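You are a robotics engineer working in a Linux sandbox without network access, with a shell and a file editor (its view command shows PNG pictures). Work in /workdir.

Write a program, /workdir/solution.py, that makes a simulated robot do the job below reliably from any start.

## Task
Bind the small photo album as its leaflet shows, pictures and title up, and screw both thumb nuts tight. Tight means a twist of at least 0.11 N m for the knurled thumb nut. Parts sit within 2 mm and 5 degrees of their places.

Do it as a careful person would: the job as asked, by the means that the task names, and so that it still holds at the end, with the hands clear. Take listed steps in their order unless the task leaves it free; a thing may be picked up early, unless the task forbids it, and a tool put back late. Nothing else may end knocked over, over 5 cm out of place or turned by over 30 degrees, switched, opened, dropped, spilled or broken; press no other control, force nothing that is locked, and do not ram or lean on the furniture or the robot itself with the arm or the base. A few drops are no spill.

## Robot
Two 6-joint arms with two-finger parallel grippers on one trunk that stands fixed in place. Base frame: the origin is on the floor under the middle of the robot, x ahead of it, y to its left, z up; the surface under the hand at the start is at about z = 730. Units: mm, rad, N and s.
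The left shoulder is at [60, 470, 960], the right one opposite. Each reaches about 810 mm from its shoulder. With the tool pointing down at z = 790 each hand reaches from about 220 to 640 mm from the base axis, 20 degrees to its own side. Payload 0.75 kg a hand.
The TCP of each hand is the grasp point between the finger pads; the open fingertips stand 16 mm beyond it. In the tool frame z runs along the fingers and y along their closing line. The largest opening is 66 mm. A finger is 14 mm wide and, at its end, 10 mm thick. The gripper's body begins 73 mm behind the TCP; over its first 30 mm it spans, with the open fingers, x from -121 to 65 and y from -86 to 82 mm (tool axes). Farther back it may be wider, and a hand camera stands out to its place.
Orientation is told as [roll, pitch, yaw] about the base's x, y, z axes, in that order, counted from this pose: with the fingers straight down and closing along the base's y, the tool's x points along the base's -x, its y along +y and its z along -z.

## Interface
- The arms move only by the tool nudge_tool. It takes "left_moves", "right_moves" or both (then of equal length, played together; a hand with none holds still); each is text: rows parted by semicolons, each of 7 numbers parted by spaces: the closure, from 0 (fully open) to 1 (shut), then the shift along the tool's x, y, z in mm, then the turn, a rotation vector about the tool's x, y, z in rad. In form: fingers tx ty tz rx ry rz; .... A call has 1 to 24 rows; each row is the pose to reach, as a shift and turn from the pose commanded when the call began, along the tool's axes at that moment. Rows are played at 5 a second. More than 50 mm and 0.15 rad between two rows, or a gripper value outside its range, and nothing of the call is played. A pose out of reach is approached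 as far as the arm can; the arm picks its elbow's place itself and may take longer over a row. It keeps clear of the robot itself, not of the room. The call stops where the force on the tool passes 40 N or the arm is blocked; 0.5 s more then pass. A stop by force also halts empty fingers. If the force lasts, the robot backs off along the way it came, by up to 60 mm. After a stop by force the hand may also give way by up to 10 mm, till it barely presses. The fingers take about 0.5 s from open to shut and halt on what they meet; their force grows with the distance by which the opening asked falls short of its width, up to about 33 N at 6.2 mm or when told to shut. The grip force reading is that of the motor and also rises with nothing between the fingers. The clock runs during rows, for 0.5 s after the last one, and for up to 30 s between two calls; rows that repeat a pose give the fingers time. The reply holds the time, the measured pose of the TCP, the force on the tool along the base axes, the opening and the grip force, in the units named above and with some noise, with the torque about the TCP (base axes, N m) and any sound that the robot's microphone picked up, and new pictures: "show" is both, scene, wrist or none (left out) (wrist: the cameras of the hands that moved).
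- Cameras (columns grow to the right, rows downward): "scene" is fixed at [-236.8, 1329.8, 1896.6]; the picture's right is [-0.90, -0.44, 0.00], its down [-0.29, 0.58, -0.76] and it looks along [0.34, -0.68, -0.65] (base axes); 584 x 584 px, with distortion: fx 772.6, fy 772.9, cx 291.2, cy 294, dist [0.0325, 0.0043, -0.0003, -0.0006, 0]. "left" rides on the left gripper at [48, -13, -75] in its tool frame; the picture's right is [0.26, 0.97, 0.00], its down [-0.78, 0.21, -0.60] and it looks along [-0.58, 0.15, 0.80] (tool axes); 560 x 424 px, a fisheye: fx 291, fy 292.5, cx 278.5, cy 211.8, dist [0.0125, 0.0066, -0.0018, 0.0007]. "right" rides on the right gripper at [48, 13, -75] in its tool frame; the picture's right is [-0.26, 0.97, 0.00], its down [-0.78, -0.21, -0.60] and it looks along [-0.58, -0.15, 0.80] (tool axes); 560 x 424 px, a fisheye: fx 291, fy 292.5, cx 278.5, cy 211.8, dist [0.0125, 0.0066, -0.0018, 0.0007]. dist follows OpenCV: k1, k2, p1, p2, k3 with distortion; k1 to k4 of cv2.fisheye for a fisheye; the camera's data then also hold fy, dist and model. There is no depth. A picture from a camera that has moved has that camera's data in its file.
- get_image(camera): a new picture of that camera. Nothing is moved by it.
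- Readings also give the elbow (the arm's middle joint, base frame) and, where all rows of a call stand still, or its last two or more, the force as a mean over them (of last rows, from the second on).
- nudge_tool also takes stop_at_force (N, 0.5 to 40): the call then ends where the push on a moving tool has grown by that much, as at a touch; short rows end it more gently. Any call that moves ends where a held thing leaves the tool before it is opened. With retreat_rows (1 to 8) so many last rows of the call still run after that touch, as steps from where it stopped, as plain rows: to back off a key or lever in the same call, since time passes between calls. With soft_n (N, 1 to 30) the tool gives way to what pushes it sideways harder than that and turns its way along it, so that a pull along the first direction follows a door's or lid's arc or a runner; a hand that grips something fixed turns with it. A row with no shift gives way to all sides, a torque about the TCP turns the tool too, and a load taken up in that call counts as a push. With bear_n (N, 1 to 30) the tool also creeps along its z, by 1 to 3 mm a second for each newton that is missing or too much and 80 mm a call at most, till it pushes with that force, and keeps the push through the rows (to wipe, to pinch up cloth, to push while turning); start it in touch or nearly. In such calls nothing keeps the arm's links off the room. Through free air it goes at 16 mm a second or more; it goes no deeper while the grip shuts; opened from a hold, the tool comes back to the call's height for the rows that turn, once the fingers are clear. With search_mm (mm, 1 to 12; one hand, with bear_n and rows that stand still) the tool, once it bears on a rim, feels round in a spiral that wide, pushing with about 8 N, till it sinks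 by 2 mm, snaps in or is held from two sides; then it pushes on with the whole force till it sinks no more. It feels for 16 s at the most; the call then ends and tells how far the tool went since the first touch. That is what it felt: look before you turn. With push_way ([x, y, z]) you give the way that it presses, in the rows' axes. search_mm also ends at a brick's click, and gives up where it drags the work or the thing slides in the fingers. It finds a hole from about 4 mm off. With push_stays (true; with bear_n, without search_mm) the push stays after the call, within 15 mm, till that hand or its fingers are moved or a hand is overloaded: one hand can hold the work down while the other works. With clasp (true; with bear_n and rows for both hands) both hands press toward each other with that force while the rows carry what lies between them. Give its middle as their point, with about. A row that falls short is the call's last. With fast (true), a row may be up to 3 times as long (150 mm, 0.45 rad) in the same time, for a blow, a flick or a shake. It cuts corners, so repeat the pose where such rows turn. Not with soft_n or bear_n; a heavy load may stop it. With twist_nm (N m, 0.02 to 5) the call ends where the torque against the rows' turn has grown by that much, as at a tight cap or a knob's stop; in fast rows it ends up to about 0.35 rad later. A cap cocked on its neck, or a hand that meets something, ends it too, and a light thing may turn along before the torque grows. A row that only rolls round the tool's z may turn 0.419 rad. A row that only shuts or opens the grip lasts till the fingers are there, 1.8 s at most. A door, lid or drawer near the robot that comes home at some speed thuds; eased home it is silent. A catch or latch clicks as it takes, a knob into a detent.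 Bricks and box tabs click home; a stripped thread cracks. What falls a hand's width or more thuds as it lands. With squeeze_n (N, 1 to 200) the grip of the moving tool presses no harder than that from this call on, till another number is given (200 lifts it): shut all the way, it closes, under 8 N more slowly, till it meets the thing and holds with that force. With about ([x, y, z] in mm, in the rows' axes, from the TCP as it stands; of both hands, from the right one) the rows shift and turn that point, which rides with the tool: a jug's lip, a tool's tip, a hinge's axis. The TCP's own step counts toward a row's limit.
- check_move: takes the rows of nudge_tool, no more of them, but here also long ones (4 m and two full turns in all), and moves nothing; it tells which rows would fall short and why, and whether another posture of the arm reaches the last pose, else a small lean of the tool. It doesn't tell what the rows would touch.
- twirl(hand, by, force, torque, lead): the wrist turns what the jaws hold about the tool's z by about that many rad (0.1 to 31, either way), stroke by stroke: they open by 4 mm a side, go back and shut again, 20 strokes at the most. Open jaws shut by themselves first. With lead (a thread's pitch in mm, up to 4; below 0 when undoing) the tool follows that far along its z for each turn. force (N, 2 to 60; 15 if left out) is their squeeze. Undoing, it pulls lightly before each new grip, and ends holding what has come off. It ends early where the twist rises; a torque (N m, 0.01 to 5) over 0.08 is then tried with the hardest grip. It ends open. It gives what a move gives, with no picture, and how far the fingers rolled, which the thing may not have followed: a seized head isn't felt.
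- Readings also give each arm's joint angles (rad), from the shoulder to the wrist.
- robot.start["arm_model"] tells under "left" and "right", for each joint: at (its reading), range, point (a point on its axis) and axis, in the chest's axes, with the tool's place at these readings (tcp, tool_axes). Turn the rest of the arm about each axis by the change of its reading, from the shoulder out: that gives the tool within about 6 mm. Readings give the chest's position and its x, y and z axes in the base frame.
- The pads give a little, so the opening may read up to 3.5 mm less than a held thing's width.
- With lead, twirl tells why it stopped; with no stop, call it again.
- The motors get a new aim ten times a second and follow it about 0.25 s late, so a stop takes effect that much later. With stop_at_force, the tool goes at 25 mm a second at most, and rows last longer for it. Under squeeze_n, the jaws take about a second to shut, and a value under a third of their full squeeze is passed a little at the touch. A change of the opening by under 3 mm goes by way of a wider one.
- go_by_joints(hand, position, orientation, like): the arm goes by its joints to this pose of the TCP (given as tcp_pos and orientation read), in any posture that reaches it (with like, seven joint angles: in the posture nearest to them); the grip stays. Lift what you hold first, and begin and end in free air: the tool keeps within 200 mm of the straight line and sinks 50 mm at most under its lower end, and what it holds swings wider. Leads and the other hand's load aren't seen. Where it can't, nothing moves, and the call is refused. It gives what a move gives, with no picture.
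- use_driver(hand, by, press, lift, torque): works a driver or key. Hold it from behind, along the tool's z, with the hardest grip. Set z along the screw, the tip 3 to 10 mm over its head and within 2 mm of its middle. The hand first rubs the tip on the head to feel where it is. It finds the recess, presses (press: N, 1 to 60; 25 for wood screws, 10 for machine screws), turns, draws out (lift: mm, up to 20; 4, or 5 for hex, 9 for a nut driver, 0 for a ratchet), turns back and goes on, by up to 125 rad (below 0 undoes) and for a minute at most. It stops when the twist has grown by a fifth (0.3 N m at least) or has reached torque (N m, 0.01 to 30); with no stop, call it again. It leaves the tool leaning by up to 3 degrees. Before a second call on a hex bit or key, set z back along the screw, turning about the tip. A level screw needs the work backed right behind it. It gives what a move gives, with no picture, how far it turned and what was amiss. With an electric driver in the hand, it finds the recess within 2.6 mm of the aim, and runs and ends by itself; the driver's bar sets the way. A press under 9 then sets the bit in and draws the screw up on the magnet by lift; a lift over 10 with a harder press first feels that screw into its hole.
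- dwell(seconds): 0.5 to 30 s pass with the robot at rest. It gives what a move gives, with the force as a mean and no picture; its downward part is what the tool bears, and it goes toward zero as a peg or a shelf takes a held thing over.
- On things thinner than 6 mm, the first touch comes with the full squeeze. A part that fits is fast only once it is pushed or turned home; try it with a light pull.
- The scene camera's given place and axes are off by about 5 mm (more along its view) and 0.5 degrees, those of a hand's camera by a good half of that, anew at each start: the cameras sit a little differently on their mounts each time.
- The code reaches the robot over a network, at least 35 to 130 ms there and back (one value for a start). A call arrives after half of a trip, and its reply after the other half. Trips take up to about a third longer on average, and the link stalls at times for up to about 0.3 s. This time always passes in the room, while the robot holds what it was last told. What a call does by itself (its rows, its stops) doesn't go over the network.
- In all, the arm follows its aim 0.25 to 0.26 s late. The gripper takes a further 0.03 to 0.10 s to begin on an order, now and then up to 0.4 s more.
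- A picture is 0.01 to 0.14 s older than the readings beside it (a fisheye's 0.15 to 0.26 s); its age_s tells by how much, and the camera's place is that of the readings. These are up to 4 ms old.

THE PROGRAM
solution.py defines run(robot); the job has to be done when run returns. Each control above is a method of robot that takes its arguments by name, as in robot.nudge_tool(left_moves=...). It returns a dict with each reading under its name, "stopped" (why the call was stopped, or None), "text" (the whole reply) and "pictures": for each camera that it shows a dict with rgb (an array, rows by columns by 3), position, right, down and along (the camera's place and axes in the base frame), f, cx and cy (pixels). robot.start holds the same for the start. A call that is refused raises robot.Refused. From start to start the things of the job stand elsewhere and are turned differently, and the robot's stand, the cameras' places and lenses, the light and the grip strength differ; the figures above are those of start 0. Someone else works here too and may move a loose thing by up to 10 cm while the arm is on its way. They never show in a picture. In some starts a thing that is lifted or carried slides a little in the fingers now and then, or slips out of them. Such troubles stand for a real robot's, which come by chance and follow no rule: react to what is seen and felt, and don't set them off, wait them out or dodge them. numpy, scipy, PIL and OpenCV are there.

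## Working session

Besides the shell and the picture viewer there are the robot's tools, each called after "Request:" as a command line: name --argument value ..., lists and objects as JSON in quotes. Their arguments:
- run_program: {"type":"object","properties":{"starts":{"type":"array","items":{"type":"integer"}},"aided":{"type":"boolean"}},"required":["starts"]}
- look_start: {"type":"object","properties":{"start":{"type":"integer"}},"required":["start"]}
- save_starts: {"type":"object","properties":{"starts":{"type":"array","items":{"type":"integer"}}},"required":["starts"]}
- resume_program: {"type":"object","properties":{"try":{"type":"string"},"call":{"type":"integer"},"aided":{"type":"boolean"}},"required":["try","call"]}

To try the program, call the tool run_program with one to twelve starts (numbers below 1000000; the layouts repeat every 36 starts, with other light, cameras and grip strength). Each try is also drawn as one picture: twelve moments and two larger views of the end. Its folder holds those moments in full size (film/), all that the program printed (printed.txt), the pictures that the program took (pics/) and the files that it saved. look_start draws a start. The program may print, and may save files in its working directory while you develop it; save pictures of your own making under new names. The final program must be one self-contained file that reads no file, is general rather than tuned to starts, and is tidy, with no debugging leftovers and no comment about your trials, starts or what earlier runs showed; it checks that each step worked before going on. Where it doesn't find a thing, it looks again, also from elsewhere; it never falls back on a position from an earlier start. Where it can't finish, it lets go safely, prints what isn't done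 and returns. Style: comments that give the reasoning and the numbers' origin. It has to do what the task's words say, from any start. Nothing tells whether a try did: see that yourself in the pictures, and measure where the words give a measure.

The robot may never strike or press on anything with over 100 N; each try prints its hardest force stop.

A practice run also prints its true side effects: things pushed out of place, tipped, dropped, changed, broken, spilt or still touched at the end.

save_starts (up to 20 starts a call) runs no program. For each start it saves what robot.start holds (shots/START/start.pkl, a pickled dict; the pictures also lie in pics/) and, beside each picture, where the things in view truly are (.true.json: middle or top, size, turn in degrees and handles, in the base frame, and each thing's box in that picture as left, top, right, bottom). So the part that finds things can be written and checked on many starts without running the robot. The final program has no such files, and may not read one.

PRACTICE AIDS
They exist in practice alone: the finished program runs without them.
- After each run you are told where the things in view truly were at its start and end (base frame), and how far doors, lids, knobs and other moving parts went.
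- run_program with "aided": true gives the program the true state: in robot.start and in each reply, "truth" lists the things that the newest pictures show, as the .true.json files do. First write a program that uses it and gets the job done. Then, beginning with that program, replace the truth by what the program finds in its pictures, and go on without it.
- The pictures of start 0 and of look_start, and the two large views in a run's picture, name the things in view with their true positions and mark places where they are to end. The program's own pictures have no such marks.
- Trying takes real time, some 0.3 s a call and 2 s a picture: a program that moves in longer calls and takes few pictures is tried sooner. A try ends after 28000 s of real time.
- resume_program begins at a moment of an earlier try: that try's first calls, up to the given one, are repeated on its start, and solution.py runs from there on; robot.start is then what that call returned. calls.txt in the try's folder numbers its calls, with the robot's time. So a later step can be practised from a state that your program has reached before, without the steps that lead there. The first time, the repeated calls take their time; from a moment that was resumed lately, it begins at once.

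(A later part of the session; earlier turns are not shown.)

```bash
cd /workdir; cat src/a_geometry.py src/b_kinematics.py src/c_camera.py src/d_shapes.py
```

```text
"""Bind the small photo album: stack its leaves on the two posts and tighten both thumb nuts.

The arms' readings are some millimetres and degrees off, and a hole clears a post by about half a
millimetre. So the program first learns the arms' errors from the hand cameras' pictures of the
parts, then measures every part on the table, in the hand and on the stack by fitting its known
edges to a picture. Units are mm, rad and N; a pose is a 4 x 4 matrix in the base frame.
"""
import contextlib
import functools
import itertools

import cv2
import numpy as np
from scipy.spatial.transform import Rotation


# ------------------------------------------------------------------------------------ geometry

def turn(vector):
    """The rotation matrix of a rotation vector."""
    return cv2.Rodrigues(np.array(vector, float))[0]


def turn_of(matrix):
    """The rotation vector of a rotation matrix."""
    return Rotation.from_matrix(matrix).as_rotvec()


def unit(vector):
    return vector / np.linalg.norm(vector, axis=-1, keepdims=True)


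def pose(shift=(0, 0, 0), rotation=(0, 0, 0)):
    """A pose from a shift and a rotation, which is a vector or a matrix."""
    result = np.eye(4)
    result[:3, :3] = turn(rotation) if np.ndim(rotation) == 1 else rotation
    result[:3, 3] = shift
    return result


def inverse(place):
    return pose(-place[:3, 3] @ place[:3, :3], place[:3, :3].T)


def carry(place, points):
    """Points given in a pose's own axes, in the axes that the pose is given in."""
    return np.asarray(points, float) @ place[:3, :3].T + place[:3, 3]


def step_between(start, end):
    """Shift and turn (six numbers) from one pose to another, along the axes of the first."""
    relative = inverse(start) @ end
    return np.r_[relative[:3, 3], turn_of(relative[:3, :3])]


def stepped(place, step):
    return place @ pose(step[:3], step[3:])


def raised(place, height):
    return pose((0, 0, height)) @ place


def flat_pose(x, y, z, yaw):
    return pose((x, y, z), (0, 0, yaw))


def yaw_of(place):
    return np.arctan2(place[1, 0], place[0, 0])


def lean_of(place):
    """The angle between a pose's z axis and the vertical, whichever way it points."""
    return np.arccos(min(1.0, abs(place[2, 2])))


def spread(*sigmas):
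    """A covariance from standard deviations."""
    return np.diag(np.square(np.array(sigmas, float)))


def grid(xs, ys, z=0.0):
    """All points (x, y, z) of a level grid, as an array of rows (y) by columns (x) by 3."""
    x, y = np.meshgrid(xs, ys)
    return np.dstack([x, y, np.full(x.shape, float(z))])
# ---------------------------------------------------------------------------------- kinematics

JOINTS = [0, 1, 3, 4, 5, 6]                 # the third of the seven readings is no real joint
FINGERS_DOWN = np.diag([-1.0, 1.0, -1.0])   # the tool's axes at roll = pitch = yaw = 0
WRIST_TO_TCP = 200.0
NEAREST, FARTHEST, STRETCHED = 200.0, 588.0, 606.0      # the wrist's distance from the shoulder

# The hand cameras' nominal places on the tool, from the robot's description.
CAMERA_MOUNT = {"left": pose((48, -13, -75), (-0.5435, -0.4184, 1.265)),
                "right": pose((48, 13, -75), (-0.4489, -0.5823, 1.760))}

# An arm's errors: six joint offsets (rad), the bend of the four loaded joints under the arm's
# weight (rad at a lever of 300 mm), and the camera's shift and turn on its mount. The spreads
# follow the description: joints off by degrees, the camera by some 3 mm and 0.3 degrees.
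ERROR_USUAL = np.r_[np.zeros(6), -0.0015, 0.01, -0.007, -0.005, np.zeros(6)]
ERROR_SIGMA = np.r_[0.02, 0.02, 0.02, 0.04, 0.03, 0.04, [0.004] * 4, 3, 3, 4, [0.003] * 3]


class Kinematics:
    """Turns joint readings into poses and back, as read or with the arm's errors taken out."""

    def __init__(self, start, side):
        model = start["arm_model"][side]
        chest = np.round(start["chest position"])
        self.side = side
        self.at = np.array(model["at"])[JOINTS]
        self.limits = np.array(model["range"])[JOINTS]
        self.points = np.array(model["point"])[JOINTS] + chest
        axes = np.array(model["axis"])[JOINTS]
        self.axes = axes / np.linalg.norm(axes, axis=1, keepdims=True)
        self.tool = pose(model["tcp"] + chest, turn_of(np.transpose(model["tool_axes"])))
        self.shoulder = self.points[1]
        self.unscrews = np.sign(self.axes[5, 2])    # the last joint's way; the arms are mirrored
        self.errors = ERROR_USUAL.copy()

    def chain(self, joints):
        """The tool's pose as the robot would read it, and each joint's axis and point."""
        place, axes, points = np.eye(4), np.empty((6, 3)), np.empty((6, 3))
        for i in range(6):
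            axes[i], points[i] = place[:3, :3] @ self.axes[i], carry(place, self.points[i])
            rotation = turn(self.axes[i] * (joints[i] - self.at[i]))
            place = place @ pose(self.points[i] - rotation @ self.points[i], rotation)
        return place @ self.tool, axes, points

    def read_pose(self, joints):
        return self.chain(joints)[0]

    def jacobian(self, joints):
        """How the tool shifts and turns along the base's axes with each joint."""
        tool, axes, points = self.chain(joints)
        return tool, np.hstack([np.cross(axes, tool[:3, 3] - points), axes]).T

    def joints_for_reading(self, place, seed):
        """The joints nearest to the seed that read as this pose; None if it is out of reach."""
        joints = np.array(seed, float)
        for _ in range(30):
            tool, jacobian = self.jacobian(joints)
            miss = np.r_[place[:3, 3] - tool[:3, 3], turn_of(place[:3, :3] @ tool[:3, :3].T)]
            step = np.linalg.lstsq(jacobian, miss, rcond=None)[0]
            joints += step * min(1.0, 0.4 / max(abs(step).max(), 1e-9))
            if abs(step).max() < 1e-5:
                return joints
        return None

    def stretch(self, tools):
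        """A cost for each pose of the tool; it grows, at last without end, as the elbow or the
        wrist comes straight. There the arm moves coarsely and misjudges forces."""
        wrist = tools[..., :3, 3] - WRIST_TO_TCP * tools[..., :3, 2] - self.shoulder
        distance, level = np.linalg.norm(wrist, axis=-1), unit(wrist[..., :2])
        slope = np.arcsin(wrist[..., 2] / distance) - np.arccos(np.minimum(distance / STRETCHED, 1))
        bend = np.arccos(np.cos(slope) * (level * tools[..., :2, 2]).sum(-1)
                         + np.sin(slope) * tools[..., 2, 2])
        costs = np.maximum(0, distance - 540) / 100 + (np.maximum(0, 0.9 - bend) / 0.25) ** 2
        return np.where((NEAREST + 15 < distance) & (distance < FARTHEST - 4), costs, np.inf)

    def joints_for(self, place):
        """The readings at which the tool truly stands at a pose; None if the arm can't take it."""
        def bearing(tool):
            wrist = carry(tool, (0, 0, -WRIST_TO_TCP)) - self.shoulder
            return np.arctan2(wrist[1], wrist[0]), np.linalg.norm(wrist)

        azimuth, distance = bearing(place)
        if not NEAREST < distance < FARTHEST:
            return None
        swing = azimuth - bearing(self.tool)[0]
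        joints = np.array([self.at[0] + swing * self.axes[0, 2], 0.4, 1.2, 0, 1.5, self.at[5]])
        joints[5] += (yaw_of(place) - yaw_of(self.tool) - swing) * self.unscrews
        joints = self.joints_for_reading(place, joints)
        if joints is None:
            return None
        joints -= self.slack(joints, self.errors)
        joints[5] = (joints[5] + np.pi) % (2 * np.pi) - np.pi
        room = np.minimum(joints - self.limits[:, 0], self.limits[:, 1] - joints).min()
        return joints if room > 0.08 and joints[4] > 0.35 else None     # a straight wrist locks

    def loads(self, joints):
        """The arm's weight on the four joints that bear it, as levers in units of 300 mm."""
        tool, axes, points = self.chain(joints)

        def lever(joint, weight_at):
            arm = weight_at - points[joint]
            return (arm[0] * axes[joint, 1] - arm[1] * axes[joint, 0]) / 300

        hand, wrist = tool[:3, 3], points[4]
        return np.array([1.2 * lever(1, points[2]) + (lever(1, wrist) + lever(1, hand)) / 2,
                         (lever(2, wrist) + lever(2, hand)) / 2, lever(3, hand), lever(4, hand)])

    def slack(self, joints, errors):
        """By how much each joint truly stands beyond its reading."""
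        return errors[:6] + np.r_[0, errors[6:10] * self.loads(joints), 0]

    def true_pose(self, joints, errors=None):
        errors = self.errors if errors is None else errors
        return self.read_pose(joints + self.slack(joints, errors))

    def mount(self, errors=None):
        """The camera's pose in the tool's axes."""
        errors = self.errors if errors is None else errors
        nominal = CAMERA_MOUNT[self.side]
        return pose(nominal[:3, 3] + errors[10:13], nominal[:3, :3] @ turn(errors[13:]))

    def camera_pose(self, joints, errors=None):
        return self.true_pose(joints, errors) @ self.mount(errors)
# ------------------------------------------------------------------------------------ pictures

FULL_OPENING = 66.0
FINGERTIP = 16.0        # the fingertips stand this far beyond the TCP

# Each material's colour as (ln R/G, ln B/G), from its palest, under glare, to its deepest.
# The table's wood is the reference for a camera's colour cast.
TABLE_COLOUR = np.array([0.29, -0.31])
COLOURS = {"table": ((0.21, -0.17), (0.35, -0.42)), "pine": ((0.13, -0.17), (0.26, -0.44)),
           "pink": ((0.28, 0.06), (0.34, 0.07)), "grey": ((0.03, 0.04), (0.05, -0.01)),
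           "brown": ((0.44, -0.16), (0.68, -0.48)), "orange": ((0.46, -0.50), (0.56, -0.62)),
           "yellow": ((0.13, -0.64), (0.16, -0.85)), "brass": ((0.22, -0.66), (0.30, -0.95)),
           "green": ((-0.18, -0.30), (-0.32, -0.50)), "blue": ((-0.14, 0.19), (-0.28, 0.33)),
           "knurl": ((0.40, -0.86), (0.52, -1.28))}      # brass that mirrors the table


def colour_table():
    """For each material, its likelihood over colours from -1.28 to 1.27 by 0.01."""
    span = np.arange(-128, 128) / 100
    chroma, likes = grid(span, span)[..., :2], {}
    for name, (pale, deep) in COLOURS.items():
        way = np.subtract(deep, pale)
        off = chroma - pale - np.clip((chroma - pale) @ way / (way @ way), 0, 1)[..., None] * way
        likes[name] = (1 + (off ** 2).sum(2) / 0.07 ** 2) ** -4
    total = sum(likes.values()) + 0.01
    table = {name: like / total for name, like in likes.items()}
    table["bare"] = table["table"] + table["pine"] + table["pink"]
    # In shade the yellow page comes close to brass, and polished brass close to yellow.
    table["yellow"], table["brass"] = (table["yellow"] + table["brass"] / 2,
                                       table["brass"] + table["knurl"] + table["yellow"] / 2)
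    return {name: np.float32(like) for name, like in table.items()}


COLOUR_TABLE = colour_table()


def finger_outline(opening, side):
    """The tip's two corners and the edges that run up from them, in the tool's axes.

    These are the lines of a finger that the hand's camera sees against the background.
    """
    inner = side * opening / 2
    return (np.array([8.69, inner + side * 0.11, 16.79]), np.array([0.19, side * 0.49, -1]),
            np.array([-1.36, inner - side * 0.12, 16.03]), np.array([-0.35, side * 0.09, -1]))


def sample(image, pixels):
    """The image's values at pixels (rows by columns by 2), interpolated; zero outside it."""
    return cv2.remap(image, pixels.astype(np.float32), None, cv2.INTER_LINEAR)


def chroma_of(rgb):
    logs = np.log(rgb + 4)
    return np.dstack([logs[..., 0] - logs[..., 1], logs[..., 2] - logs[..., 1]])


class View:
    """A picture of a hand's camera, with the joint readings at which it was taken."""

    def __init__(self, kinematics, picture, joints, opening):
        self.kinematics, self.joints, self.opening = kinematics, joints, opening
        self.picture = picture["rgb"]
        self.focal = np.array([picture["f"], picture["fy"]])
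        self.centre = np.array([picture["cx"], picture["cy"]])
        self.distortion = np.array(picture["dist"])
        self.chroma, self.level, self.sightings = None, 100.0, {}
        self.refresh()

    def refresh(self):
        """Works out again what depends on the arm's errors."""
        self.tool = self.kinematics.true_pose(self.joints)
        self.pose = self.tool @ self.kinematics.mount()
        self.clear = self.clear_of_hand()

    @property
    @functools.lru_cache(maxsize=6)
    def rgb(self):
        return cv2.GaussianBlur(self.picture.astype(np.float32), (0, 0), 0.7)

    def lens(self, points):
        """Pixels of points that are given in the camera's axes."""
        radius = np.hypot(points[..., 0], points[..., 1]) + 1e-9
        angle = np.minimum(np.arctan2(radius, points[..., 2]), 1.4)
        (k1, k2, k3, k4), square = self.distortion, angle * angle
        bent = angle * (1 + square * (k1 + square * (k2 + square * (k3 + square * k4))))
        return points[..., :2] * (bent / radius)[..., None] * self.focal + self.centre

    def pixels(self, points):
        return self.lens(carry(inverse(self.pose), points))

    def clear_of_hand(self):
        """1 where the picture shows the room, 0 at the fingers and the lens's dark corners."""
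        height, width = self.picture.shape[:2]
        clear = np.zeros((height, width), np.uint8)
        cv2.circle(clear, (width // 2, height // 2), 305, 1, -1)
        clear[:2] = clear[-45:] = clear[:, :2] = clear[:, -2:] = 0
        from_tool = inverse(self.kinematics.mount())
        for side in (1, -1):
            near, up_near, far, up_far = finger_outline(self.opening, side)
            inner = side * self.opening / 2
            blade = [corner + up * rise for rise in (0, 15, 30, 45, 60, 80)
                     for corner, up in ((near, up_near), (far, up_far))]
            blade += [near + (0.05 * rise, side * 0.56 * rise, -rise) for rise in (30, 60)]
            bracket = [(x, inner + side * y, z) for x in (-5, 19) for y in (12, 46)
                       for z in (-27, -70)]
            for solid in (blade, bracket):
                outline = cv2.convexHull(np.int32(self.lens(carry(from_tool, solid)).round()))
                cv2.fillConvexPoly(clear, outline, 0)
                cv2.polylines(clear, [outline], True, 0, 3)
        return clear

    def balance(self, cast):
        """Takes the camera's colour cast out, and gauges the exposure by the wood in view."""
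        rgb = self.rgb
        steps = np.uint16(np.clip((chroma_of(rgb) - np.float32(cast)) * 100 + 128.5, 0, 255))
        self.chroma = steps[..., 0] + 256 * steps[..., 1]       # an index into the colour table
        light, clear = rgb @ np.full(3, 1 / 3, np.float32), self.clear > 0
        wood = np.r_[light[clear & (self.colour("table") > 0.6)],
                     light[clear & (self.colour("pine") > 0.6)] / 1.3]
        self.level = np.median(wood) if len(wood) > 2000 else 100.0

    def colour(self, name):
        """For each pixel, how likely it is to show this material."""
        like = COLOUR_TABLE[name].take(self.chroma)
        if name == "grey":
            like *= np.clip((1.0 - self.rgb[..., 1] / self.level) / 0.25, 0, 1)
        if name == "brass":     # a lamp's reflection in it is overexposed
            red, green, blue = cv2.split(self.picture)
            like[(red > 245) & (green > 215) & (blue < 225)] = 1
        return like


def colour_cast(views):
    """A camera's colour cast: how far the commonest wood-like colour is from the table's."""
    chroma = np.vstack([chroma_of(view.rgb)[::4, ::4][view.clear[::4, ::4] > 0] for view in views])
    middle = TABLE_COLOUR
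    for radius in (0.2, 0.15, 0.1, 0.07, 0.07, 0.07):
        middle = chroma[np.linalg.norm(chroma - middle, axis=1) < radius].mean(0)
    return middle - TABLE_COLOUR


def calibrate_mount(views):
    """Finds the camera's place on the tool from the open fingers' outline.

    The fingers stay put in the pictures while the room changes, so the pictures' mean shows them
    dark on an even ground. Returns the mount's six errors and their information matrix.
    """
    view, kinematics = views[0], views[0].kinematics
    mean = cv2.GaussianBlur(np.mean([v.picture.mean(2) for v in views], 0), (0, 0), 0.7)
    points, along = [], []
    for side in (1, -1):
        near, up_near, far, up_far = finger_outline(FULL_OPENING, side)
        for start, way, steps in ((far, up_far, np.linspace(3, 22, 14)),
                                  (near, up_near, np.linspace(3, 22, 14)),
                                  (near, far - near, (0.3, 0.5, 0.7))):
            points += [start + way * step for step in steps]
            along += [way * (side if way is up_near else -side)] * len(steps)
    points, along = np.array(points), np.array(along)

    def shown(mount_errors, spots):
        return view.lens(carry(inverse(kinematics.mount(np.r_[np.zeros(10), mount_errors])), spots))

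    errors, prior = np.zeros(6), np.diag(ERROR_SIGMA[10:] ** -2.0)
    for reach in (24, 16, 10, 5, 3, 3):
        pixels = shown(errors, points)
        outward = (shown(errors, points + 0.01 * along) - pixels)[:, ::-1] * (1, -1)
        outward /= np.linalg.norm(outward, axis=1, keepdims=True)
        offsets = np.arange(-reach - 1, reach + 1.1, 0.5)
        light = sample(np.float32(mean), pixels[:, None] + offsets[:, None] * outward[:, None])
        rise = light[:, 2:] - light[:, :-2]
        edge = offsets[1:-1][0] + 0.5 * peak_places(rise, np.argmax(rise[:, 1:-1], 1) + 1)
        slopes = np.column_stack([((shown(errors + d, points) - pixels) * outward).sum(1) / 1e-4
                                  for d in np.eye(6) * 1e-4])
        step = np.zeros(6)
        for _ in range(4):
            weight = 3 / (1 + ((edge - slopes @ step) / max(0.5, reach / 4)) ** 2)
            information = slopes.T @ (slopes * weight[:, None]) + prior
            step = np.linalg.solve(information, slopes.T @ (weight * edge) - prior @ errors)
        errors += step
    return errors, information


def peak_places(curves, peaks):
    """Where the curves (rows) peak, between their samples, given one inner sample for each."""
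    rows = np.arange(len(curves)).reshape((-1,) + (1,) * (peaks.ndim - 1))
    before, top, after = (curves[rows, peaks + k] for k in (-1, 0, 1))
    return peaks + np.clip(0.5 * (before - after) / np.minimum(before - 2 * top + after, -1e-6),
                           -0.5, 0.5)
# ------------------------------------------------------------------------------ the parts' shapes

# A part's origin is the middle of its underside. For the leaves x runs along the length, and +y
# is the side of the holes. The sizes were measured on the parts.
TABLE, JIG_TOP = 730.0, 744.0
LENGTH, LEAF_WIDTH, SPACER_WIDTH = 170.0, 58.0, 15.0
HOLE_X, HOLE_Y, HOLE_RADIUS = 60.0, 21.5, 3.0
PAGE_BOARD, PAGE_PHOTOS, SPACER, COVER = 2.0, 5.0, 3.0, 4.0     # heights
POST_TOP = 36.0                                                 # over the back cover's underside
NUT_WIDTH, NUT_HEIGHT, NUT_HEAD = 17.0, 13.0, 8.5               # the head's middle is that high
NUT_RIMS = ((7.6, 13.0), (8.5, 12.1), (8.5, 4.5), (5.5, 0.0))   # radius and height
NUT_SINKS = 3.5                                                 # over a post's tip, to the thread

# What an edge looks like: a step where the part's colour ends, the start of a white border, a
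# thin bright line, or the mere end of a colour.
OUTLINE, WHITE, LINE, HUE = range(4)


def rectangle(x0, x1, y0, y1, z, look, wall=0.0, step=4.0, inward=False):
    """Edge points as rows of place (3), outward direction (2), look and the wall's height."""
    rows = []
    for start, end, outward in (((x0, y0), (x1, y0), (0, -1)), ((x0, y1), (x1, y1), (0, 1)),
                                ((x0, y0), (x0, y1), (-1, 0)), ((x1, y0), (x1, y1), (1, 0))):
        length = np.hypot(*np.subtract(end, start))
        count = max(5, int(length / step))
        for share in np.linspace(2.5 / length, 1 - 2.5 / length, count):
            spot = np.add(start, np.subtract(end, start) * share)
            rows.append([*spot, z, *np.multiply(outward, -1 if inward else 1), look, wall])
    return rows


def ring(count):
    """Level directions, evenly spaced."""
    angles = np.arange(count) * 2 * np.pi / count
    return np.column_stack([np.cos(angles), np.sin(angles), np.zeros(count)])


def holes(y, thickness):
    return [[x + HOLE_RADIUS * c, y + HOLE_RADIUS * s, thickness, -c, -s, OUTLINE, thickness]
            for x in (-HOLE_X, HOLE_X) for c, s, _ in ring(10)]


def patch(length, width, z=0.0, step=4.0, middle=(0, 0)):
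    """Points that cover a level rectangle."""
    spans = [at + np.linspace(-size / 2, size / 2, int(size / step) + 2)
             for at, size in zip(middle, (length, width))]
    return grid(*spans, z).reshape(-1, 3)


class Shape:
    """What is known of a kind of flat part: its size, its colour and the edges that show."""

    def __init__(self, name, colour, width, thickness, edges, hole_y=HOLE_Y, length=LENGTH):
        self.name, self.colour, self.hole_y = name, colour, hole_y
        self.length, self.width, self.thickness = length, width, thickness
        self.is_page, self.is_blank = name.endswith("page"), name.endswith("face down")
        self.height = PAGE_PHOTOS if self.is_page else thickness
        edges = np.array(edges, float)
        self.points, self.looks, self.walls = edges[:, :3], edges[:, 5], edges[:, 6]
        self.outward = np.column_stack([edges[:, 3:5], np.zeros(len(edges))])
        self.holes = np.array([(x, hole_y, 0) for x in (-HOLE_X, HOLE_X)])
        # Points that are sure to show the part's own colour.
        self.core = patch(length - 10, 2, thickness, middle=(0, 0.9 * hole_y))

    def edges_from(self, eye):
        """The edge points for an eye, their outward and lengthwise directions, and which show."""
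        points = self.points.copy()
        sight = eye - points
        facing = (sight * self.outward).sum(1) / np.maximum(sight[:, 2], 1)
        # A wall that faces the camera ends at its foot. On a page it is much darker than the top,
        # which makes two close edges, and the raised photos hide the far edges beside them.
        points[:, 2] -= self.walls * ((facing > 0) == (sight[:, 2] > 0))
        usable = (sight[:, 2] > 10) | (self is SPACER_STRIP)    # a spacer's two sides are alike
        if self.is_page:
            hidden = (facing < -0.6) & (points[:, 1] < 10)
            usable &= (self.looks != OUTLINE) | ((facing < 0.15) & ~hidden)
        return points, self.outward, np.cross((0, 0, 1), self.outward), usable

    def top(self, step=4.0, margin=0.0):
        """Points that cover the part's upper side, or reach over it by a margin."""
        points = patch(self.length + 2 * margin, self.width + 2 * margin, self.thickness, step)
        points[(points[:, 1] < 8.5) & self.is_page, 2] = PAGE_PHOTOS
        return points


class Nut(Shape):
    """A thumb nut is round and may lie any way up, so its edges are those of its silhouette."""

    RIMS = np.vstack([ring(48) * radius + (0, 0, height) for radius, height in NUT_RIMS])

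    def __init__(self):
        super().__init__("thumb nut", "brass", NUT_WIDTH, NUT_HEIGHT,
                         [[0, 0, 0, 0, 0, HUE, 0]] * 32, 0.0, NUT_WIDTH)
        self.holes, self.core = np.zeros((1, 3)), ring(6) * 3 + (0, 0, NUT_HEAD)

    def edges_from(self, eye):
        sight = unit(np.array([0, 0, NUT_HEAD]) - eye)
        outward = ring(len(self.looks)) @ np.linalg.svd(sight[None])[2][::-1]
        rays = self.RIMS - eye
        points = self.RIMS[np.argmax(rays @ outward.T / (rays @ sight)[:, None], 0)]
        return points, outward, np.cross(sight, outward), np.ones(len(points), bool)

    def top(self, step=4.0, margin=0.0):
        layers = np.vstack([patch(*[NUT_WIDTH + 2 * margin] * 2, z, step)
                            for z in np.linspace(4, NUT_HEIGHT, int(9 / step) + 2)])
        return layers[np.hypot(*layers[:, :2].T) <= NUT_WIDTH / 2 + margin]


def board_outline(width, thickness):
    return rectangle(-LENGTH / 2, LENGTH / 2, -width / 2, width / 2, thickness, OUTLINE, thickness)


def page_shape(colour):
    photos = [row for x in (-54, 0, 54) for row in
              rectangle(x - 25.5, x + 25.5, -25.4, 7.6, PAGE_PHOTOS, WHITE, step=6, inward=True)]
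    return Shape(colour + " page", colour, LEAF_WIDTH, PAGE_BOARD,
                 board_outline(LEAF_WIDTH, PAGE_BOARD) + photos + holes(HOLE_Y, PAGE_BOARD))


PAGES = [page_shape(colour) for colour in ("blue", "orange", "yellow", "green")]
BACK_COVER = Shape("back cover", "brown", LEAF_WIDTH, COVER, board_outline(LEAF_WIDTH, COVER))
FRONT_COVER = Shape("front cover", "brown", LEAF_WIDTH, COVER,
                    board_outline(LEAF_WIDTH, COVER) + holes(HOLE_Y, COVER)
                    + rectangle(-54, 54, -20.7, 2.0, COVER, LINE))
SPACER_STRIP = Shape("spacer", "grey", SPACER_WIDTH, SPACER,
                     board_outline(SPACER_WIDTH, SPACER) + holes(0, SPACER), hole_y=0.0)
NUT = Nut()
# A leaf that has slipped from the fingers may land face down, and then shows a plain board.
BLANKS = {leaf: Shape(leaf.name + " face down", leaf.colour, LEAF_WIDTH, leaf.thickness,
                      board_outline(LEAF_WIDTH, leaf.thickness) + holes(HOLE_Y, leaf.thickness))
          for leaf in [*PAGES, FRONT_COVER]}

# The leaflet's order, from the back cover up.
LEAVES = [shape for page in PAGES for shape in (page, SPACER_STRIP)] + [FRONT_COVER]

# The wooden fixtures, as level patches: length, width, height above the table and middle.
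REST_WIDTH, REST_LENGTHS, REST_BOARD, RAIL_HEIGHT = 92.0, (430.0, 156.0), 6.0, 16.0
JIG = [(210, 92, 14, (0, 0))] + [piece for a in (-1, 1) for piece in (
    (35, 10, 19, (a * 62.5, 34.5)), (35, 10, 19, (a * 62.5, -34.5)),    # blocks beside the cover
    (10, 40, 19, (a * 90, 0)), (24, 26, 16, (a * 117, 0)),              # end block and bracket
    (5, 5, JIG_TOP - TABLE + POST_TOP, (a * HOLE_X, HOLE_Y)))]


def rest_patches(length):
    """A rest is a board with a rail along each side."""
    rails = [(length, 12, RAIL_HEIGHT, (0, y)) for y in (-40, 40)]
    return [(length, REST_WIDTH, REST_BOARD, (0, 0))] + rails
```

```bash
cd /workdir; cat src/e_fitting.py src/f_calibration.py
```

```text
# ------------------------------------------------------------------ fitting a shape to pictures

class Edges:
    """The places in one picture where a shape's edges may be, near where a pose puts them."""

    def __init__(self, view, shape, place, covariance):
        self.view = view
        points, outward, along, usable = shape.edges_from(carry(inverse(place), view.pose[:3, 3]))
        to_camera = inverse(view.pose) @ place
        pixels, beside, beyond = (view.lens(carry(to_camera, points + way))
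                                  for way in (0, 0.1 * along, 0.1 * outward))
        normals = (beside - pixels)[:, ::-1] * (1, -1)
        normals *= (np.sign(((beyond - pixels) * normals).sum(1))
                    / (np.linalg.norm(normals, axis=1) + 1e-9))[:, None]
        usable &= sample(view.clear, pixels[None])[0] > 0
        self.index = np.flatnonzero(usable)
        self.points, self.normals = points[usable], normals[usable]
        self.reach = 2.0
        self.found, self.strength = np.zeros((2, len(self.points), 3))
        # How far each edge moves across its line with a step of the pose.
        steps = np.vstack([np.zeros(3), np.eye(3) * 0.01])[:, None]
        across = (view.lens(carry(to_camera, self.points + steps)) * self.normals).sum(2)
        shifts = (across[1:] - across[0]).T / 0.01
        self.slopes = np.hstack([shifts, np.cross(self.points, shifts)])
        if usable.any():
            sigma = np.sqrt(((self.slopes @ covariance) * self.slopes).sum(1))
            self.search(shape, pixels[usable], shape.looks[usable], np.minimum(2 + 2.2 * sigma, 30))

    def search(self, shape, pixels, looks, reaches):
        """Keeps the three best edges on the line across each point."""
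        self.reach = np.percentile(reaches, 80)
        offsets = np.arange(-np.ceil(reaches.max()) - 3, np.ceil(reaches.max()) + 3.1, 0.5)
        lines = pixels[:, None] + offsets[:, None] * self.normals[:, None]
        aside = 1.2 * self.normals[:, None, ::-1] * (1, -1)
        rgb, own = (sum(sample(image, lines + k * aside) for k in (-1, 0, 1)) / 3
                    for image in (self.view.rgb, self.view.colour(shape.colour)))
        rgb /= self.view.level

        def at(values, shift):
            return values[:, 6 + shift:len(offsets) - 6 + shift]

        red, green, blue = cv2.split(rgb)
        white, light = np.minimum(np.minimum(red, green), blue), (red + green + blue) / 3
        signal = np.choose(looks.astype(int)[:, None], [
            np.sqrt(sum((at(tone, 1) - at(tone, -1)) ** 2 for tone in (red, green, blue))),
            2 * (at(white, 1) - at(white, -1)),
            2 * at(light, 0) - at(light, 3) - at(light, -3),
            (at(own, -2) - at(own, 2)) / 3])
        inside = np.maximum(at(own, -3), at(own, -5))
        ends = inside * (1 - np.minimum(at(own, 4), at(own, 6)))
        gate = np.choose(looks.astype(int)[:, None], [
            ends,
            np.clip((at(white, 3) - 0.9) / 0.3, 0, 1) * np.clip(3 * inside, 0.3, 1),
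            np.minimum(at(own, 6), at(own, -6)) / 2 + 0.5,
            ends])
        clear = sample(self.view.clear, lines) > 0
        score = np.clip(signal / 0.12, 0, 1) * gate * at(clear, 2) * at(clear, -2)
        score *= np.abs(at(offsets[None], 0)) <= reaches[:, None]
        score = score[:, 1:-1] * ((signal[:, 1:-1] >= signal[:, :-2])
                                  & (signal[:, 1:-1] > signal[:, 2:]))
        best = np.argsort(-score, axis=1)[:, :3]
        self.strength = np.take_along_axis(score, best, 1)
        self.found = offsets[6] + 0.5 * peak_places(signal, best + 1)

    def match(self, step, scale):
        """After a step of the pose: for each point, the likeliest edge's distance and weight."""
        misses = self.found - (self.slopes @ step)[:, None]
        weights = self.strength / (1 + (misses / scale) ** 2) ** 2
        rows, best = np.arange(len(misses)), weights.argmax(1)
        return misses[rows, best], weights[rows, best]


class Fit:
    """The pose that best lays a shape's edges on those of some pictures, given a first guess.

    `support` counts the edge points that were found and `share` is their part of those in view.
    Steps and covariances are along the part's own axes.
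    """

    def __init__(self, shape, views, guess, covariance):
        self.shape, self.views, self.pose = shape, views, guess
        prior, doubt = np.linalg.inv(covariance), covariance
        for done in (1, 2, 3):
            self.edges = [Edges(view, shape, self.pose, doubt) for view in views]
            gone, step = step_between(guess, self.pose), np.zeros(6)
            # Far edges count at first; then the scale narrows to a pixel.
            for scale in np.geomspace(max(e.reach for e in self.edges) * 0.8, 1.2, 7):
                self.information, pull = np.zeros((6, 6)), np.zeros(6)
                for edges in self.edges:
                    misses, weights = edges.match(step, scale)
                    weighted = edges.slopes.T * weights / max(scale / 2, 1) ** 2
                    self.information += weighted @ edges.slopes
                    pull += weighted @ misses
                self.covariance = np.linalg.inv(self.information + prior)
                step = step + self.covariance @ (pull - prior @ (gone + step))
            self.pose = stepped(self.pose, step)
            self.weights = [edges.match(step, 1.8)[1] for edges in self.edges]
            self.support = sum(weights.sum() for weights in self.weights)
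            self.share = self.support / max(1, sum(map(len, self.weights)))
            if self.share < 0.15:
                break
            doubt = 2 * self.covariance + covariance * 0.1 ** done

    def share_of(self, chosen):
        """The share that was found of some of the shape's points, and how many were in view."""
        weights = np.concatenate([w[chosen[e.index]] for w, e in zip(self.weights, self.edges)])
        return weights.sum() / max(1, len(weights)), len(weights)


class Plan:
    """A picture redrawn as seen from straight above, on a level plane, 2 mm to a cell."""

    CELL = 2.0

    def __init__(self, view, height):
        eye = view.pose[:3, 3]
        reach = 1.6 * (eye[2] - height)     # to about 60 degrees off the plumb line
        span = np.arange(-reach, reach, self.CELL)
        self.view, self.spots = view, grid(span + eye[0], span + eye[1], height)
        self.pixels = np.float32(view.pixels(self.spots))
        self.seen = np.float32(sample(view.clear, self.pixels) > 0)
        self.bare = self.colour("bare")

    def colour(self, name):
        return sample(self.view.colour(name), self.pixels) * self.seen

    def bars(self, colour, width, most):
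        """Poses of the likeliest bars of this colour and width and of the leaves' length.

        Bare table counts against a bar; what is hidden or covered by other parts counts neither
        way, and the same colour beside or beyond it counts against it.
        """
        own = self.colour(colour)
        layers = np.dstack([own - self.bare, own])
        steps = (5.0, 2.0 if width < 30 else 3.0)
        size = (round(LENGTH / steps[0]) | 1, round(width / steps[1]) - 1 | 1)
        peaks = []
        marked = cv2.blur(own, (5, 5)) > 0.7
        for turned, place_of in turned_maps(layers, marked, self.spots, steps, (26, 8), 5):
            fill, near, far = (box_sum(turned[..., k], (size[0] + 2 * a, size[1] + 2 * b))
                               for k, a, b in ((0, 0, 0), (1, 1, 1), (1, 3, 4)))
            score = (fill - 1.2 * (far - near)) * steps[0] * steps[1] / (LENGTH * width)
            tops = (score > 0.22) & (score >= cv2.dilate(score, np.ones((5, 15))))
            peaks += [(score[y, x], place_of(x, y)) for y, x in np.argwhere(tops)]
        chosen = []
        for _, bar in sorted(peaks, key=lambda peak: -peak[0]):
            if len(chosen) < most and not any(overlap(bar, other, width) > 0.6 for other in chosen):
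                chosen.append(bar)
        return chosen

    def dots(self, colour):
        """Poses of the spots of this colour that are about as large as a thumb nut."""
        own = self.colour(colour)
        score = cv2.GaussianBlur(own, (0, 0), 2) - cv2.blur(own, (19, 19))
        tops = (score > 0.5) & (score >= cv2.dilate(score, np.ones((11, 11))))
        return [pose(spot) for spot in self.spots[tops][:6]]


def box_sum(image, size):
    return cv2.boxFilter(image, -1, size, normalize=False, borderType=cv2.BORDER_CONSTANT)


def turned_maps(image, marked, spots, steps, margin, degrees):
    """The marked part of a map, redrawn at each yaw with cells of the given two sizes in mm.

    With each drawing comes a function that tells the pose of one of its cells.
    """
    marks = np.argwhere(marked)[:, ::-1]
    if len(marks) < 40:
        return
    cell = spots[0, 1, 0] - spots[0, 0, 0]
    image = cv2.blur(image, (2, 2), anchor=(0, 0))
    for yaw in np.radians(np.arange(0, 180, degrees)):
        axes = turn((0, 0, yaw))[:2, :2] * steps / cell
        cells = marks @ np.linalg.inv(axes).T
        low, high = cells.min(0) - margin, cells.max(0) + margin
        warp = np.column_stack([axes, axes @ low])

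        def place_of(x, y, warp=warp, yaw=yaw):
            return flat_pose(*(spots[0, 0] + np.r_[warp @ (x, y, 1) + 0.5, 0] * cell), yaw)

        yield cv2.warpAffine(image, warp, tuple(np.int32(high - low).tolist()),
                             flags=cv2.INTER_LINEAR | cv2.WARP_INVERSE_MAP), place_of


def overlap(place, other, width):
    """The share of a bar's middle line that runs within another bar, seen from above."""
    line = carry(place, np.linspace(-LENGTH / 2, LENGTH / 2, 18)[:, None] * (1, 0, 0))
    line = (line - other[:3, 3]) @ turn((0, 0, yaw_of(other)))
    return np.mean((abs(line[:, 0]) < LENGTH / 2 + 30) & (abs(line[:, 1]) < 0.6 * width))


HALF_TURN = pose(rotation=(0, 0, np.pi))


def first_doubt(view, place):
    """How far a part may be from a guess made on a level plane: mostly along the line of sight."""
    sight = carry(inverse(place), view.pose[:3, 3])
    sight = np.r_[sight / sight[2], 0, 0, 0]
    return spread(4, 2, 1, 0.12, 0.1, 0.03) + np.outer(sight, sight) * 9 ** 2


def find_in_view(shape, plan):
    """The fits of a kind of part that one picture bears out, the best first."""
    if shape is NUT:
        marks = [raised(dot, NUT_HEIGHT - NUT_HEAD) for dot in plan.dots(shape.colour)]
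    elif shape.is_page:
        # The photos break up a page's colour, so it is found by the plain strip with the holes.
        marks = [bar @ flip @ pose((0, -18.5, 0)) for bar in plan.bars(shape.colour, 21, 2)
                 for flip in (np.eye(4), HALF_TURN)]
    else:
        marks = plan.bars(shape.colour, shape.width, 6 if shape is SPACER_STRIP else 3)
        marks += [bar @ HALF_TURN for bar in marks if shape is not SPACER_STRIP]
    guesses = [raised(mark, -shape.thickness) for mark in marks]
    fits = [Fit(shape, [plan.view], guess, first_doubt(plan.view, guess)) for guess in guesses]
    return sorted(filter(believable, fits), key=lambda fit: -fit.support)


def believable(fit):
    """Whether enough of a shape's edges were found, and those that tell it from look-alikes."""
    shape = fit.shape
    if fit.support < (8 if shape is NUT else 25) or fit.share < (0.25 if shape is SPACER_STRIP else 0.35):
        return False
    if shape.is_page or shape is FRONT_COVER:
        share, count = fit.share_of(shape.looks != OUTLINE)
        return share > 0.3 and count >= 10
    return True


def fit_nut(views, guess):
    """Tries a nut upright, on its side and on its head; upright wins unless it fits worse."""
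    middle = carry(guess, (0, 0, NUT_HEAD))
    ways = [(0, 0), (0, np.pi)] + [(yaw, np.pi / 2) for yaw in np.arange(8) * np.pi / 4]
    fits = [Fit(NUT, views, flat_pose(*middle, yaw) @ pose(rotation=(0, tip, 0))
                @ pose((0, 0, -NUT_HEAD)), spread(4, 4, 4, 0.12, 0.12, 0.01)) for yaw, tip in ways]
    return max(fits, key=lambda fit: fit.support * (1.1 if fit is fits[0] else 1))
# --------------------------------------------------------------------------------- calibration

# What the error model leaves unexplained between one posture and another.
POSTURE_DOUBT = spread(0.3, 0.3, 0.3, 0.002, 0.002, 0.002)


class Sighting:
    """A resting part's pose relative to the camera in one picture."""

    def __init__(self, fit):
        view = fit.views[0]
        self.key, self.kinematics, self.joints = fit.shape, view.kinematics, view.joints
        self.relative, self.support = inverse(view.pose) @ fit.pose, fit.support
        self.information = fit.information @ np.linalg.inv(np.eye(6)
                                                           + POSTURE_DOUBT @ fit.information)

    def place(self, errors=None):
        return self.kinematics.camera_pose(self.joints, errors) @ self.relative


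def calibrate(priors, sightings):
    """Sets the arms' errors so that all sightings of each part agree; returns the parts' poses.

    `priors` gives each arm's kinematics its expected errors and their information matrix.
    The back cover lies level in its jig, which ties the result to the table.
    """
    places = {}
    for sighting in sorted(sightings, key=lambda s: np.trace(s.information[:3, :3])):
        places[sighting.key] = sighting.place()
    count = len(ERROR_USUAL)
    slots = {arm: count * i + np.arange(count) for i, arm in enumerate(priors)}
    slots.update({key: count * len(priors) + 6 * i + np.arange(6) for i, key in enumerate(places)})
    for tolerance in (100, 40, 15, 8, 4, 3, 3):
        size = count * len(priors) + 6 * len(places)
        normal, pull = np.eye(size) * 1e-4, np.zeros(size)

        def add(columns, slopes, miss, information):
            normal[np.ix_(columns, columns)] += slopes.T @ information @ slopes
            pull[columns] -= slopes.T @ information @ miss

        for arm, (expected, information) in priors.items():
            add(slots[arm], np.eye(count), arm.errors - expected, information)
        if BACK_COVER in places:
            jig = places[BACK_COVER]
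            slopes = np.zeros((3, 6))
            slopes[0, 2], slopes[1, 4], slopes[2, 3] = 1, -1, 1
            add(slots[BACK_COVER], slopes, np.array([jig[2, 3] - JIG_TOP, jig[2, 0], jig[2, 1]]),
                np.linalg.inv(spread(1.0, 0.002, 0.002)))
        nudged = {}
        for sighting in sightings:
            arm, joints = sighting.kinematics, sighting.joints
            if id(joints) not in nudged:
                nudged[id(joints)] = [arm.camera_pose(joints, arm.errors + nudge)
                                      for nudge in np.diag(ERROR_SIGMA) * 1e-3]
            seen = sighting.place()
            changes = inverse(seen) @ np.array(nudged[id(joints)]) @ sighting.relative
            slopes = np.hstack([changes[:, :3, 3], changes[:, [2, 0, 1], [1, 2, 0]]]).T
            miss = step_between(places[sighting.key], seen)
            sighting.misfit = np.sqrt(max(0, miss @ sighting.information @ miss))
            add(np.r_[slots[arm], slots[sighting.key]],
                np.hstack([slopes / (ERROR_SIGMA * 1e-3), -np.eye(6)]), miss,
                sighting.information / (1 + (sighting.misfit / tolerance) ** 2) ** 2)
        step = np.linalg.solve(normal, pull)
        for arm in priors:
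            arm.errors = arm.errors + step[slots[arm]]
        places = {key: stepped(place, step[slots[key]]) for key, place in places.items()}
    return places
```

```bash
cd /workdir; cat src/g_arm.py src/j_survey.py
```

```text
# ------------------------------------------------------------------------------------ the arms

TRAVEL_HEIGHT = 875.0       # of the TCP: what it holds clears the robot's stand and the posts
# While a joint turns backward or forward, its aim leads it by about this much (rad), against its
# friction and the arm's weight; the shoulder's lead also grows with its load. These are first
# values, and each arm learns its own as it moves.
LEADS = np.array([[-2.5, -16, -12.5, -2, -3, -2], [2.5, 4, 2, 2, 3, 3]]) / 1000
LEADS_PER_LOAD = np.array([[0, -12, 0, 0, 0, 0], [0, -3, 0, 0, 0, 0]]) / 1000
LEAST_STEPS = np.array([1, 2, 3, 1, 1, 1]) / 1000       # a joint sticks or overshoots below these


class Setback(Exception):
    """A step didn't work out as planned; the job looks afresh and tries again."""


class Stopped(Setback):
    """The robot ended a move by itself; where it then aims is no longer known."""


def tool_pose(x, y, z, yaw, tilt=0.0):
    """Fingers down, the camera toward the yaw; a tilt lowers the camera's side."""
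    return flat_pose(x, y, z, yaw + np.pi) @ pose(rotation=FINGERS_DOWN @ turn((0, -tilt, 0)))


def backed(tool, distance):
    """The tool drawn back upward, but in the plane between its fingers if it leans sideways."""
    return pose(unit((0, 0, 1) - tool[2, 1] * tool[:3, 1]) * distance) @ tool


class Arm:
    """Moves one hand to true poses, allowing for the arm's errors, its sag and its friction."""

    def __init__(self, robot, side):
        self.robot, self.side = robot, side
        self.kinematics = Kinematics(robot.start, side)
        self.read(robot.start)
        self.aim, self.learnt, self.lessons = self.joints, LEADS.copy(), np.zeros((2, 6))
        self.closure, self.cast = 0.0, None

    def read(self, reply):
        # The tool's pose is read more finely than the joints are, so they are taken from it.
        rotation = Rotation.from_euler("xyz", reply[self.side + "_orientation"]).as_matrix()
        reading = pose(reply[self.side + "_tcp_pos"], rotation @ FINGERS_DOWN)
        joints = np.array(reply[self.side + "_joint angles"])[JOINTS]
        finer = self.kinematics.joints_for_reading(reading, joints)
        self.joints = joints if finer is None else finer
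        self.opening = reply[self.side + "_gripper_width"]

    @property
    def tool(self):
        return self.kinematics.true_pose(self.joints)

    def leads(self, joints):
        return self.learnt + LEADS_PER_LOAD * self.kinematics.loads(joints)[0]

    @property
    def neutral(self):
        """The aims at which the joints press on nothing and their friction alone holds them."""
        return self.joints + self.leads(self.joints).mean(0)

    def reaches(self, *places):
        return all(self.kinematics.joints_for(place) is not None for place in places)

    def joints_for(self, place):
        joints = self.kinematics.joints_for(place)
        if joints is None:
            raise Setback(f"the {self.side} hand can't reach {place[:3, 3].round()}")
        return joints

    def play(self, aims, **options):
        """Commands one row for each of the joints' aims. Rows count from the last command."""
        while len(aims):
            start = self.kinematics.read_pose(self.aim)
            steps = (step_between(start, self.kinematics.read_pose(aim)) for aim in aims[:24])
            steps = list(itertools.takewhile(lambda step: np.linalg.norm(step[3:]) < 3, steps))
            rows = ";".join(" ".join(f"{number:.5f}" for number in (self.closure, *step))
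                            for step in steps)
            reply = self.robot.nudge_tool(**{self.side + "_moves": rows}, **options)
            self.aim, aims = aims[len(steps) - 1], aims[len(steps):]
            self.read(reply)
            record(self, 'play', reply)  # dbg
            if reply["stopped"] or "out of reach" in reply["text"]:
                self.aim = self.neutral
                raise Stopped(f"the {self.side} hand was {reply['stopped'] or 'out of reach'}")
        return reply

    def take_aim(self):
        """Commands the arm to stay where it stands, so that its last command is known again."""
        self.aim = self.neutral
        reading = self.kinematics.read_pose(self.aim)
        orientation = Rotation.from_matrix(reading[:3, :3] @ FINGERS_DOWN).as_euler("xyz")
        self.read(self.robot.go_by_joints(
            hand=self.side, position=reading[:3, 3].tolist(), orientation=orientation.tolist(),
            like=np.insert(self.joints, 2, 0).tolist()))

    def follow(self, path, free=True):
        """Takes the joints along a path. Their aims first take up the friction, then lead them.

        `free` tells that the hand will touch nothing, so that the move shows the leads.
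        """
        before, wanted = self.joints, path[-1] - self.joints
        way, lead = ((wanted > 0).astype(int), range(6)), self.aim - before
        usual = self.leads(path[-1])[way]
        # A joint that is still stuck under the usual lead needs more for a small step.
        stuck = free & ((lead - usual) * wanted > 0) & (abs(wanted) < 0.008)
        needed = np.where(abs(wanted) < LEAST_STEPS, self.aim - path[-1],
                          np.where(stuck, lead, usual))
        self.play([joints + lead + (needed - lead) * min(1.0, (row + 1) / 2)
                   for row, joints in enumerate([before, *path])])
        # Joints stick and slip, so one move tells little: the leads are a running mean.
        moved = free & ((self.joints - before) * np.sign(wanted) > 0.008)
        self.lessons[way] += moved
        self.learnt[way] += (moved * np.clip(self.aim - self.joints - usual, -0.008, 0.008)
                             / np.minimum(self.lessons[way] + 2, 12))

    def relax(self):
        self.play([self.neutral] * 2)

    def trim(self, place, points, tolerance):
        """Brings points that ride with the tool over the spots where a pose would put them.

        The big joints stick and slip by more than a millimetre, so the wrist alone takes out a
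        small miss. Returns how far the worst point still is off.
        """
        for left in range(6, -1, -1):
            tool, jacobian = self.kinematics.jacobian(self.joints)
            misses = (carry(place, points) - carry(self.tool, points))[:, :2]
            worst = np.linalg.norm(misses, axis=1).max()
            if worst < tolerance or not left:
                say('      trim', 6 - left, 'worst %.2f' % worst)  # dbg
                return worst
            if worst > 4:
                self.glide(place, 3)
                continue
            slopes = np.vstack([(jacobian[:3, 3:].T + np.cross(jacobian[3:, 3:].T, lever)).T[:2]
                                for lever in np.asarray(points) @ tool[:3, :3].T])
            step = np.linalg.solve(slopes.T @ slopes + 400 * np.eye(3), slopes.T @ misses.ravel())
            self.follow([self.joints + np.r_[0, 0, 0, step] * share for share in self.eased(3)])

    @staticmethod
    def eased(rows):
        """Shares of a way that set off and arrive gently, at most 1.6 / rows apart."""
        rows = max(3, int(np.ceil(rows)))
        return (1 - np.cos(np.arange(1, rows + 1) * np.pi / rows)) / 2

    def glide(self, place, pace=20.0, free=True):
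        """Goes straight to a pose nearby, at about `pace` mm a row.

        It goes slower where the joints turn by over 4 mrad a millimetre, or the arm would swing.
        """
        start = self.tool
        step = step_between(start, place)

        def path(shares):
            last = self.joints
            for share in shares:
                last = self.kinematics.joints_for_reading(stepped(start, step * share), last)
                if last is None:
                    raise Setback(f"the {self.side} hand can't reach {place[:3, 3].round()}")
                yield last - self.kinematics.slack(last, self.kinematics.errors)

        turns = abs(list(path((0.5, 1)))[1] - self.joints)
        length = max(np.linalg.norm(step[:3]), turns[:3].max() / 0.004)
        rows = max(length / pace, np.linalg.norm(step[3:]) / 0.07)
        self.follow(list(path(self.eased(rows))), free)

    def sink(self, depth, pace):
        """Goes down from where the hand stands, so that a trim is kept, until it may touch."""
        self.glide(backed(self.tool, -depth), pace, free=False)

    def press(self, depth):
        """Lowers the shoulder alone, which drags nothing sideways; returns how far the hand sank.

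        A hand that is held up presses with about a newton for each millimetre that it is short.
        """
        height, lever = self.tool[2, 3], self.kinematics.jacobian(self.joints)[1][2, 1]
        step = np.eye(6)[1] * -depth / lever
        self.follow([self.joints + step * share for share in self.eased(3)], free=False)
        return height - self.tool[2, 3]

    def touch_down(self, steps):
        """Presses down in steps of 5 mm until the hand is held up; returns whether it was."""
        return any(self.press(5) < 1.0 for _ in range(steps))

    def roll(self, angle, pace=0.4, **options):
        """Turns the last joint alone, to an angle that counts anticlockwise from its middle."""
        goal = np.r_[self.aim[:5], angle * self.kinematics.unscrews]
        rows = int(abs(goal[5] - self.aim[5]) / pace) + 1
        return self.play([*np.linspace(self.aim, goal, rows + 1)[1:], goal], **options)

    def swing(self, goal):
        """Turns all joints evenly, which keeps a hand that points down at about its height."""
        way = [self.kinematics.read_pose(joints) for joints in np.linspace(self.joints, goal, 9)]
        steps = np.array([step_between(*pair) for pair in itertools.pairwise(way)])
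        rows = 8 * np.linalg.norm(steps.reshape(-1, 2, 3) / [[27], [0.082]], axis=2).max()
        self.follow([self.joints + (goal - self.joints) * share for share in self.eased(rows)])

    def rise(self):
        """Goes up, and forward too if the fingers have reached under the edge of the stand."""
        x, _, z = self.tool[:3, 3]
        if z < TRAVEL_HEIGHT - 10:
            self.glide(pose((max(0.0, 230 - x), 0, TRAVEL_HEIGHT - z)) @ self.tool)

    def travel(self, place):
        """Goes to a pose by way of the travelling height."""
        ways = [raised(place, max(0.0, TRAVEL_HEIGHT - less - place[2, 3])) for less in (0, 20, 40)]
        above = next((way for way in ways if self.reaches(way)), ways[0])
        goal = self.joints_for(above)
        self.rise()
        self.swing(goal)
        if above[2, 3] > place[2, 3]:
            self.glide(place)

    def park(self):
        """Draws the hand back to its own side, clear of the work and of the other arm."""
        side = np.sign(self.kinematics.shoulder[1])
        self.travel(tool_pose(330, side * 500, 980, np.pi))

    def grip(self, opening, **options):
        self.closure = np.clip(1 - opening / FULL_OPENING, 0, 1)
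        self.play([self.aim] * 3, **options)

    def look(self):
        """A picture, taken after the arm has had time to come to rest."""
        picture = self.play([self.aim] * 2, show="wrist")["pictures"][self.side]
        view = View(self.kinematics, picture, self.joints, self.opening)
        if self.cast is not None:
            view.balance(self.cast)
        record(self, 'look', view)  # dbg
        return view
# ------------------------------------------------------------------------------ looking around

# Stations of the tool as x and y from the jig, height, yaw and tilt; y and yaw are mirrored for
# the right arm. The camera looks back past the fingers, away from the side that its yaw tells.
OVERVIEW = [(-75, 330, 980, np.pi, -0.25), (65, 330, 980, np.pi, -0.2), (185, 300, 960, np.pi, 0),
            (65, 480, 980, np.pi / 2, -0.1), (65, 330, 980, np.pi / 2, 0),
            (65, 170, 960, np.pi / 2, 0)]
AT_THE_JIG = [(0, 20, 880, np.pi / 2, 0), (0, 40, 860, np.pi / 2, 0.3),
              (30, 10, 880, -np.pi / 2, -0.2), (50, 40, 900, np.pi, 0)]
AHEAD = np.array([335.0, 0.0])      # the middle of the space that both arms reach


class Hands:
    """Both arms. They take turns, because one that is close by bends the other's way."""

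    def __init__(self, robot):
        self.arms = [Arm(robot, side) for side in ("left", "right")]
        self.arm, self.priors = self.arms[1], {}
        for arm in self.arms:
            arm.take_aim()

    def use(self, arm):
        if arm is not self.arm:
            self.arm.park()
            self.arm = arm

    def look_from(self, x, y, z, yaw, tilt):
        """A picture from this station or the nearest within reach, in a list; else none."""
        arm = self.arm
        home = np.array([360, 0.6 * arm.kinematics.shoulder[1]])
        for share, swerve in itertools.product(np.arange(0, 0.9, 0.08), (0, 0.3, -0.3)):
            place = tool_pose(*((x, y) + share * (home - (x, y))), z, yaw + swerve, tilt)
            if arm.reaches(place):
                arm.travel(place)
                return [arm.look()]
        return []

    def tour(self, arm, stations, origin):
        """Pictures from some stations. The table ends sooner on the right than on the left."""
        self.use(arm)
        arm.grip(FULL_OPENING)
        side, scale = (1, 1.0) if arm.side == "left" else (-1, 0.55)
        return [view for x, y, z, yaw, tilt in stations for view in
                self.look_from(origin[0] + x, origin[1] + side * scale * y, z, side * yaw, tilt)]

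    def gauge_camera(self, views):
        """Learns a camera's place on the tool and its colour cast from its first pictures."""
        arm = self.arm
        arm.kinematics.errors[10:], information = calibrate_mount(views)
        prior = np.diag(ERROR_SIGMA ** -2.0)
        prior[10:, 10:] = np.linalg.inv(np.linalg.inv(information)
                                        + spread(0.3, 0.3, 0.3, 0.001, 0.001, 0.001))
        self.priors[arm.kinematics] = (arm.kinematics.errors.copy(), prior)
        for view in views:
            view.refresh()
        arm.cast = colour_cast(views)
        for view in views:
            view.balance(arm.cast)

    def survey(self):
        """Looks over the table with both hands, learns the arms' errors and finds the parts."""
        views, origin = [], AHEAD
        for arm in self.arms:
            own = self.tour(arm, OVERVIEW, origin)
            self.gauge_camera(own)
            views += own
            origin = self.find_jig(views, origin)[:2, 3]
            views += self.tour(arm, AT_THE_JIG, origin)
        scene = Scene(self.find_jig(views, origin))
        scene.update(views)
        return scene

    def find_jig(self, views, origin):
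        """Calibrates the arms with these pictures, and with more if they don't show the jig."""
        for shift in ((0, -120), (60, 100), (-40, -200), None):
            sightings = landmarks(views)
            if sum(sighting.key is BACK_COVER for sighting in sightings) >= 2:
                places = calibrate(self.priors, sightings)
                say('calibrated', len(sightings), 'misfit', np.percentile([s.misfit for s in sightings], [50, 80, 95]), show(places[BACK_COVER]))  # dbg
                for view in views:
                    view.refresh()
                return places[BACK_COVER]
            if shift:
                views += self.tour(self.arm, OVERVIEW[-2:] + AT_THE_JIG[-1:], origin + shift)
        raise Setback("the jig with the back cover isn't to be seen")

    def look_at(self, scene, spot):
        """Looks at a spot from three sides, with the arm that is nearer to it."""
        self.use(min(self.arms, key=lambda arm: np.linalg.norm(arm.kinematics.shoulder - spot)
                     - 60 * (arm is self.arm)))
        self.arm.grip(FULL_OPENING)
        toward = self.arm.kinematics.shoulder - spot
        yaws = np.arctan2(toward[1], toward[0]) + np.array([-0.9, 0, 0.9])
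        scene.update([view for yaw in yaws for view in self.look_from(
            spot[0] + 60 * np.cos(yaw), spot[1] + 60 * np.sin(yaw), 910, yaw, 0)])

    def search(self, scene, attempt):
        """Looks over the whole table again, each time from other places and other sides."""
        shift = 45 * ring(5)[2 * attempt % 5, :2]
        stations = [(x, y, z - 40, yaw + 0.5 * (-1) ** attempt, tilt) for x, y, z, yaw, tilt in OVERVIEW]
        stations += [(0, 330, 920, 0, 0), (0, 130, 920, 0.3, 0), (170, 90, 920, 2.4, 0.2)]
        for arm in sorted(self.arms, key=lambda arm: arm is not self.arm):
            scene.update(self.tour(arm, stations, scene.jig[:2, 3] + shift))
```

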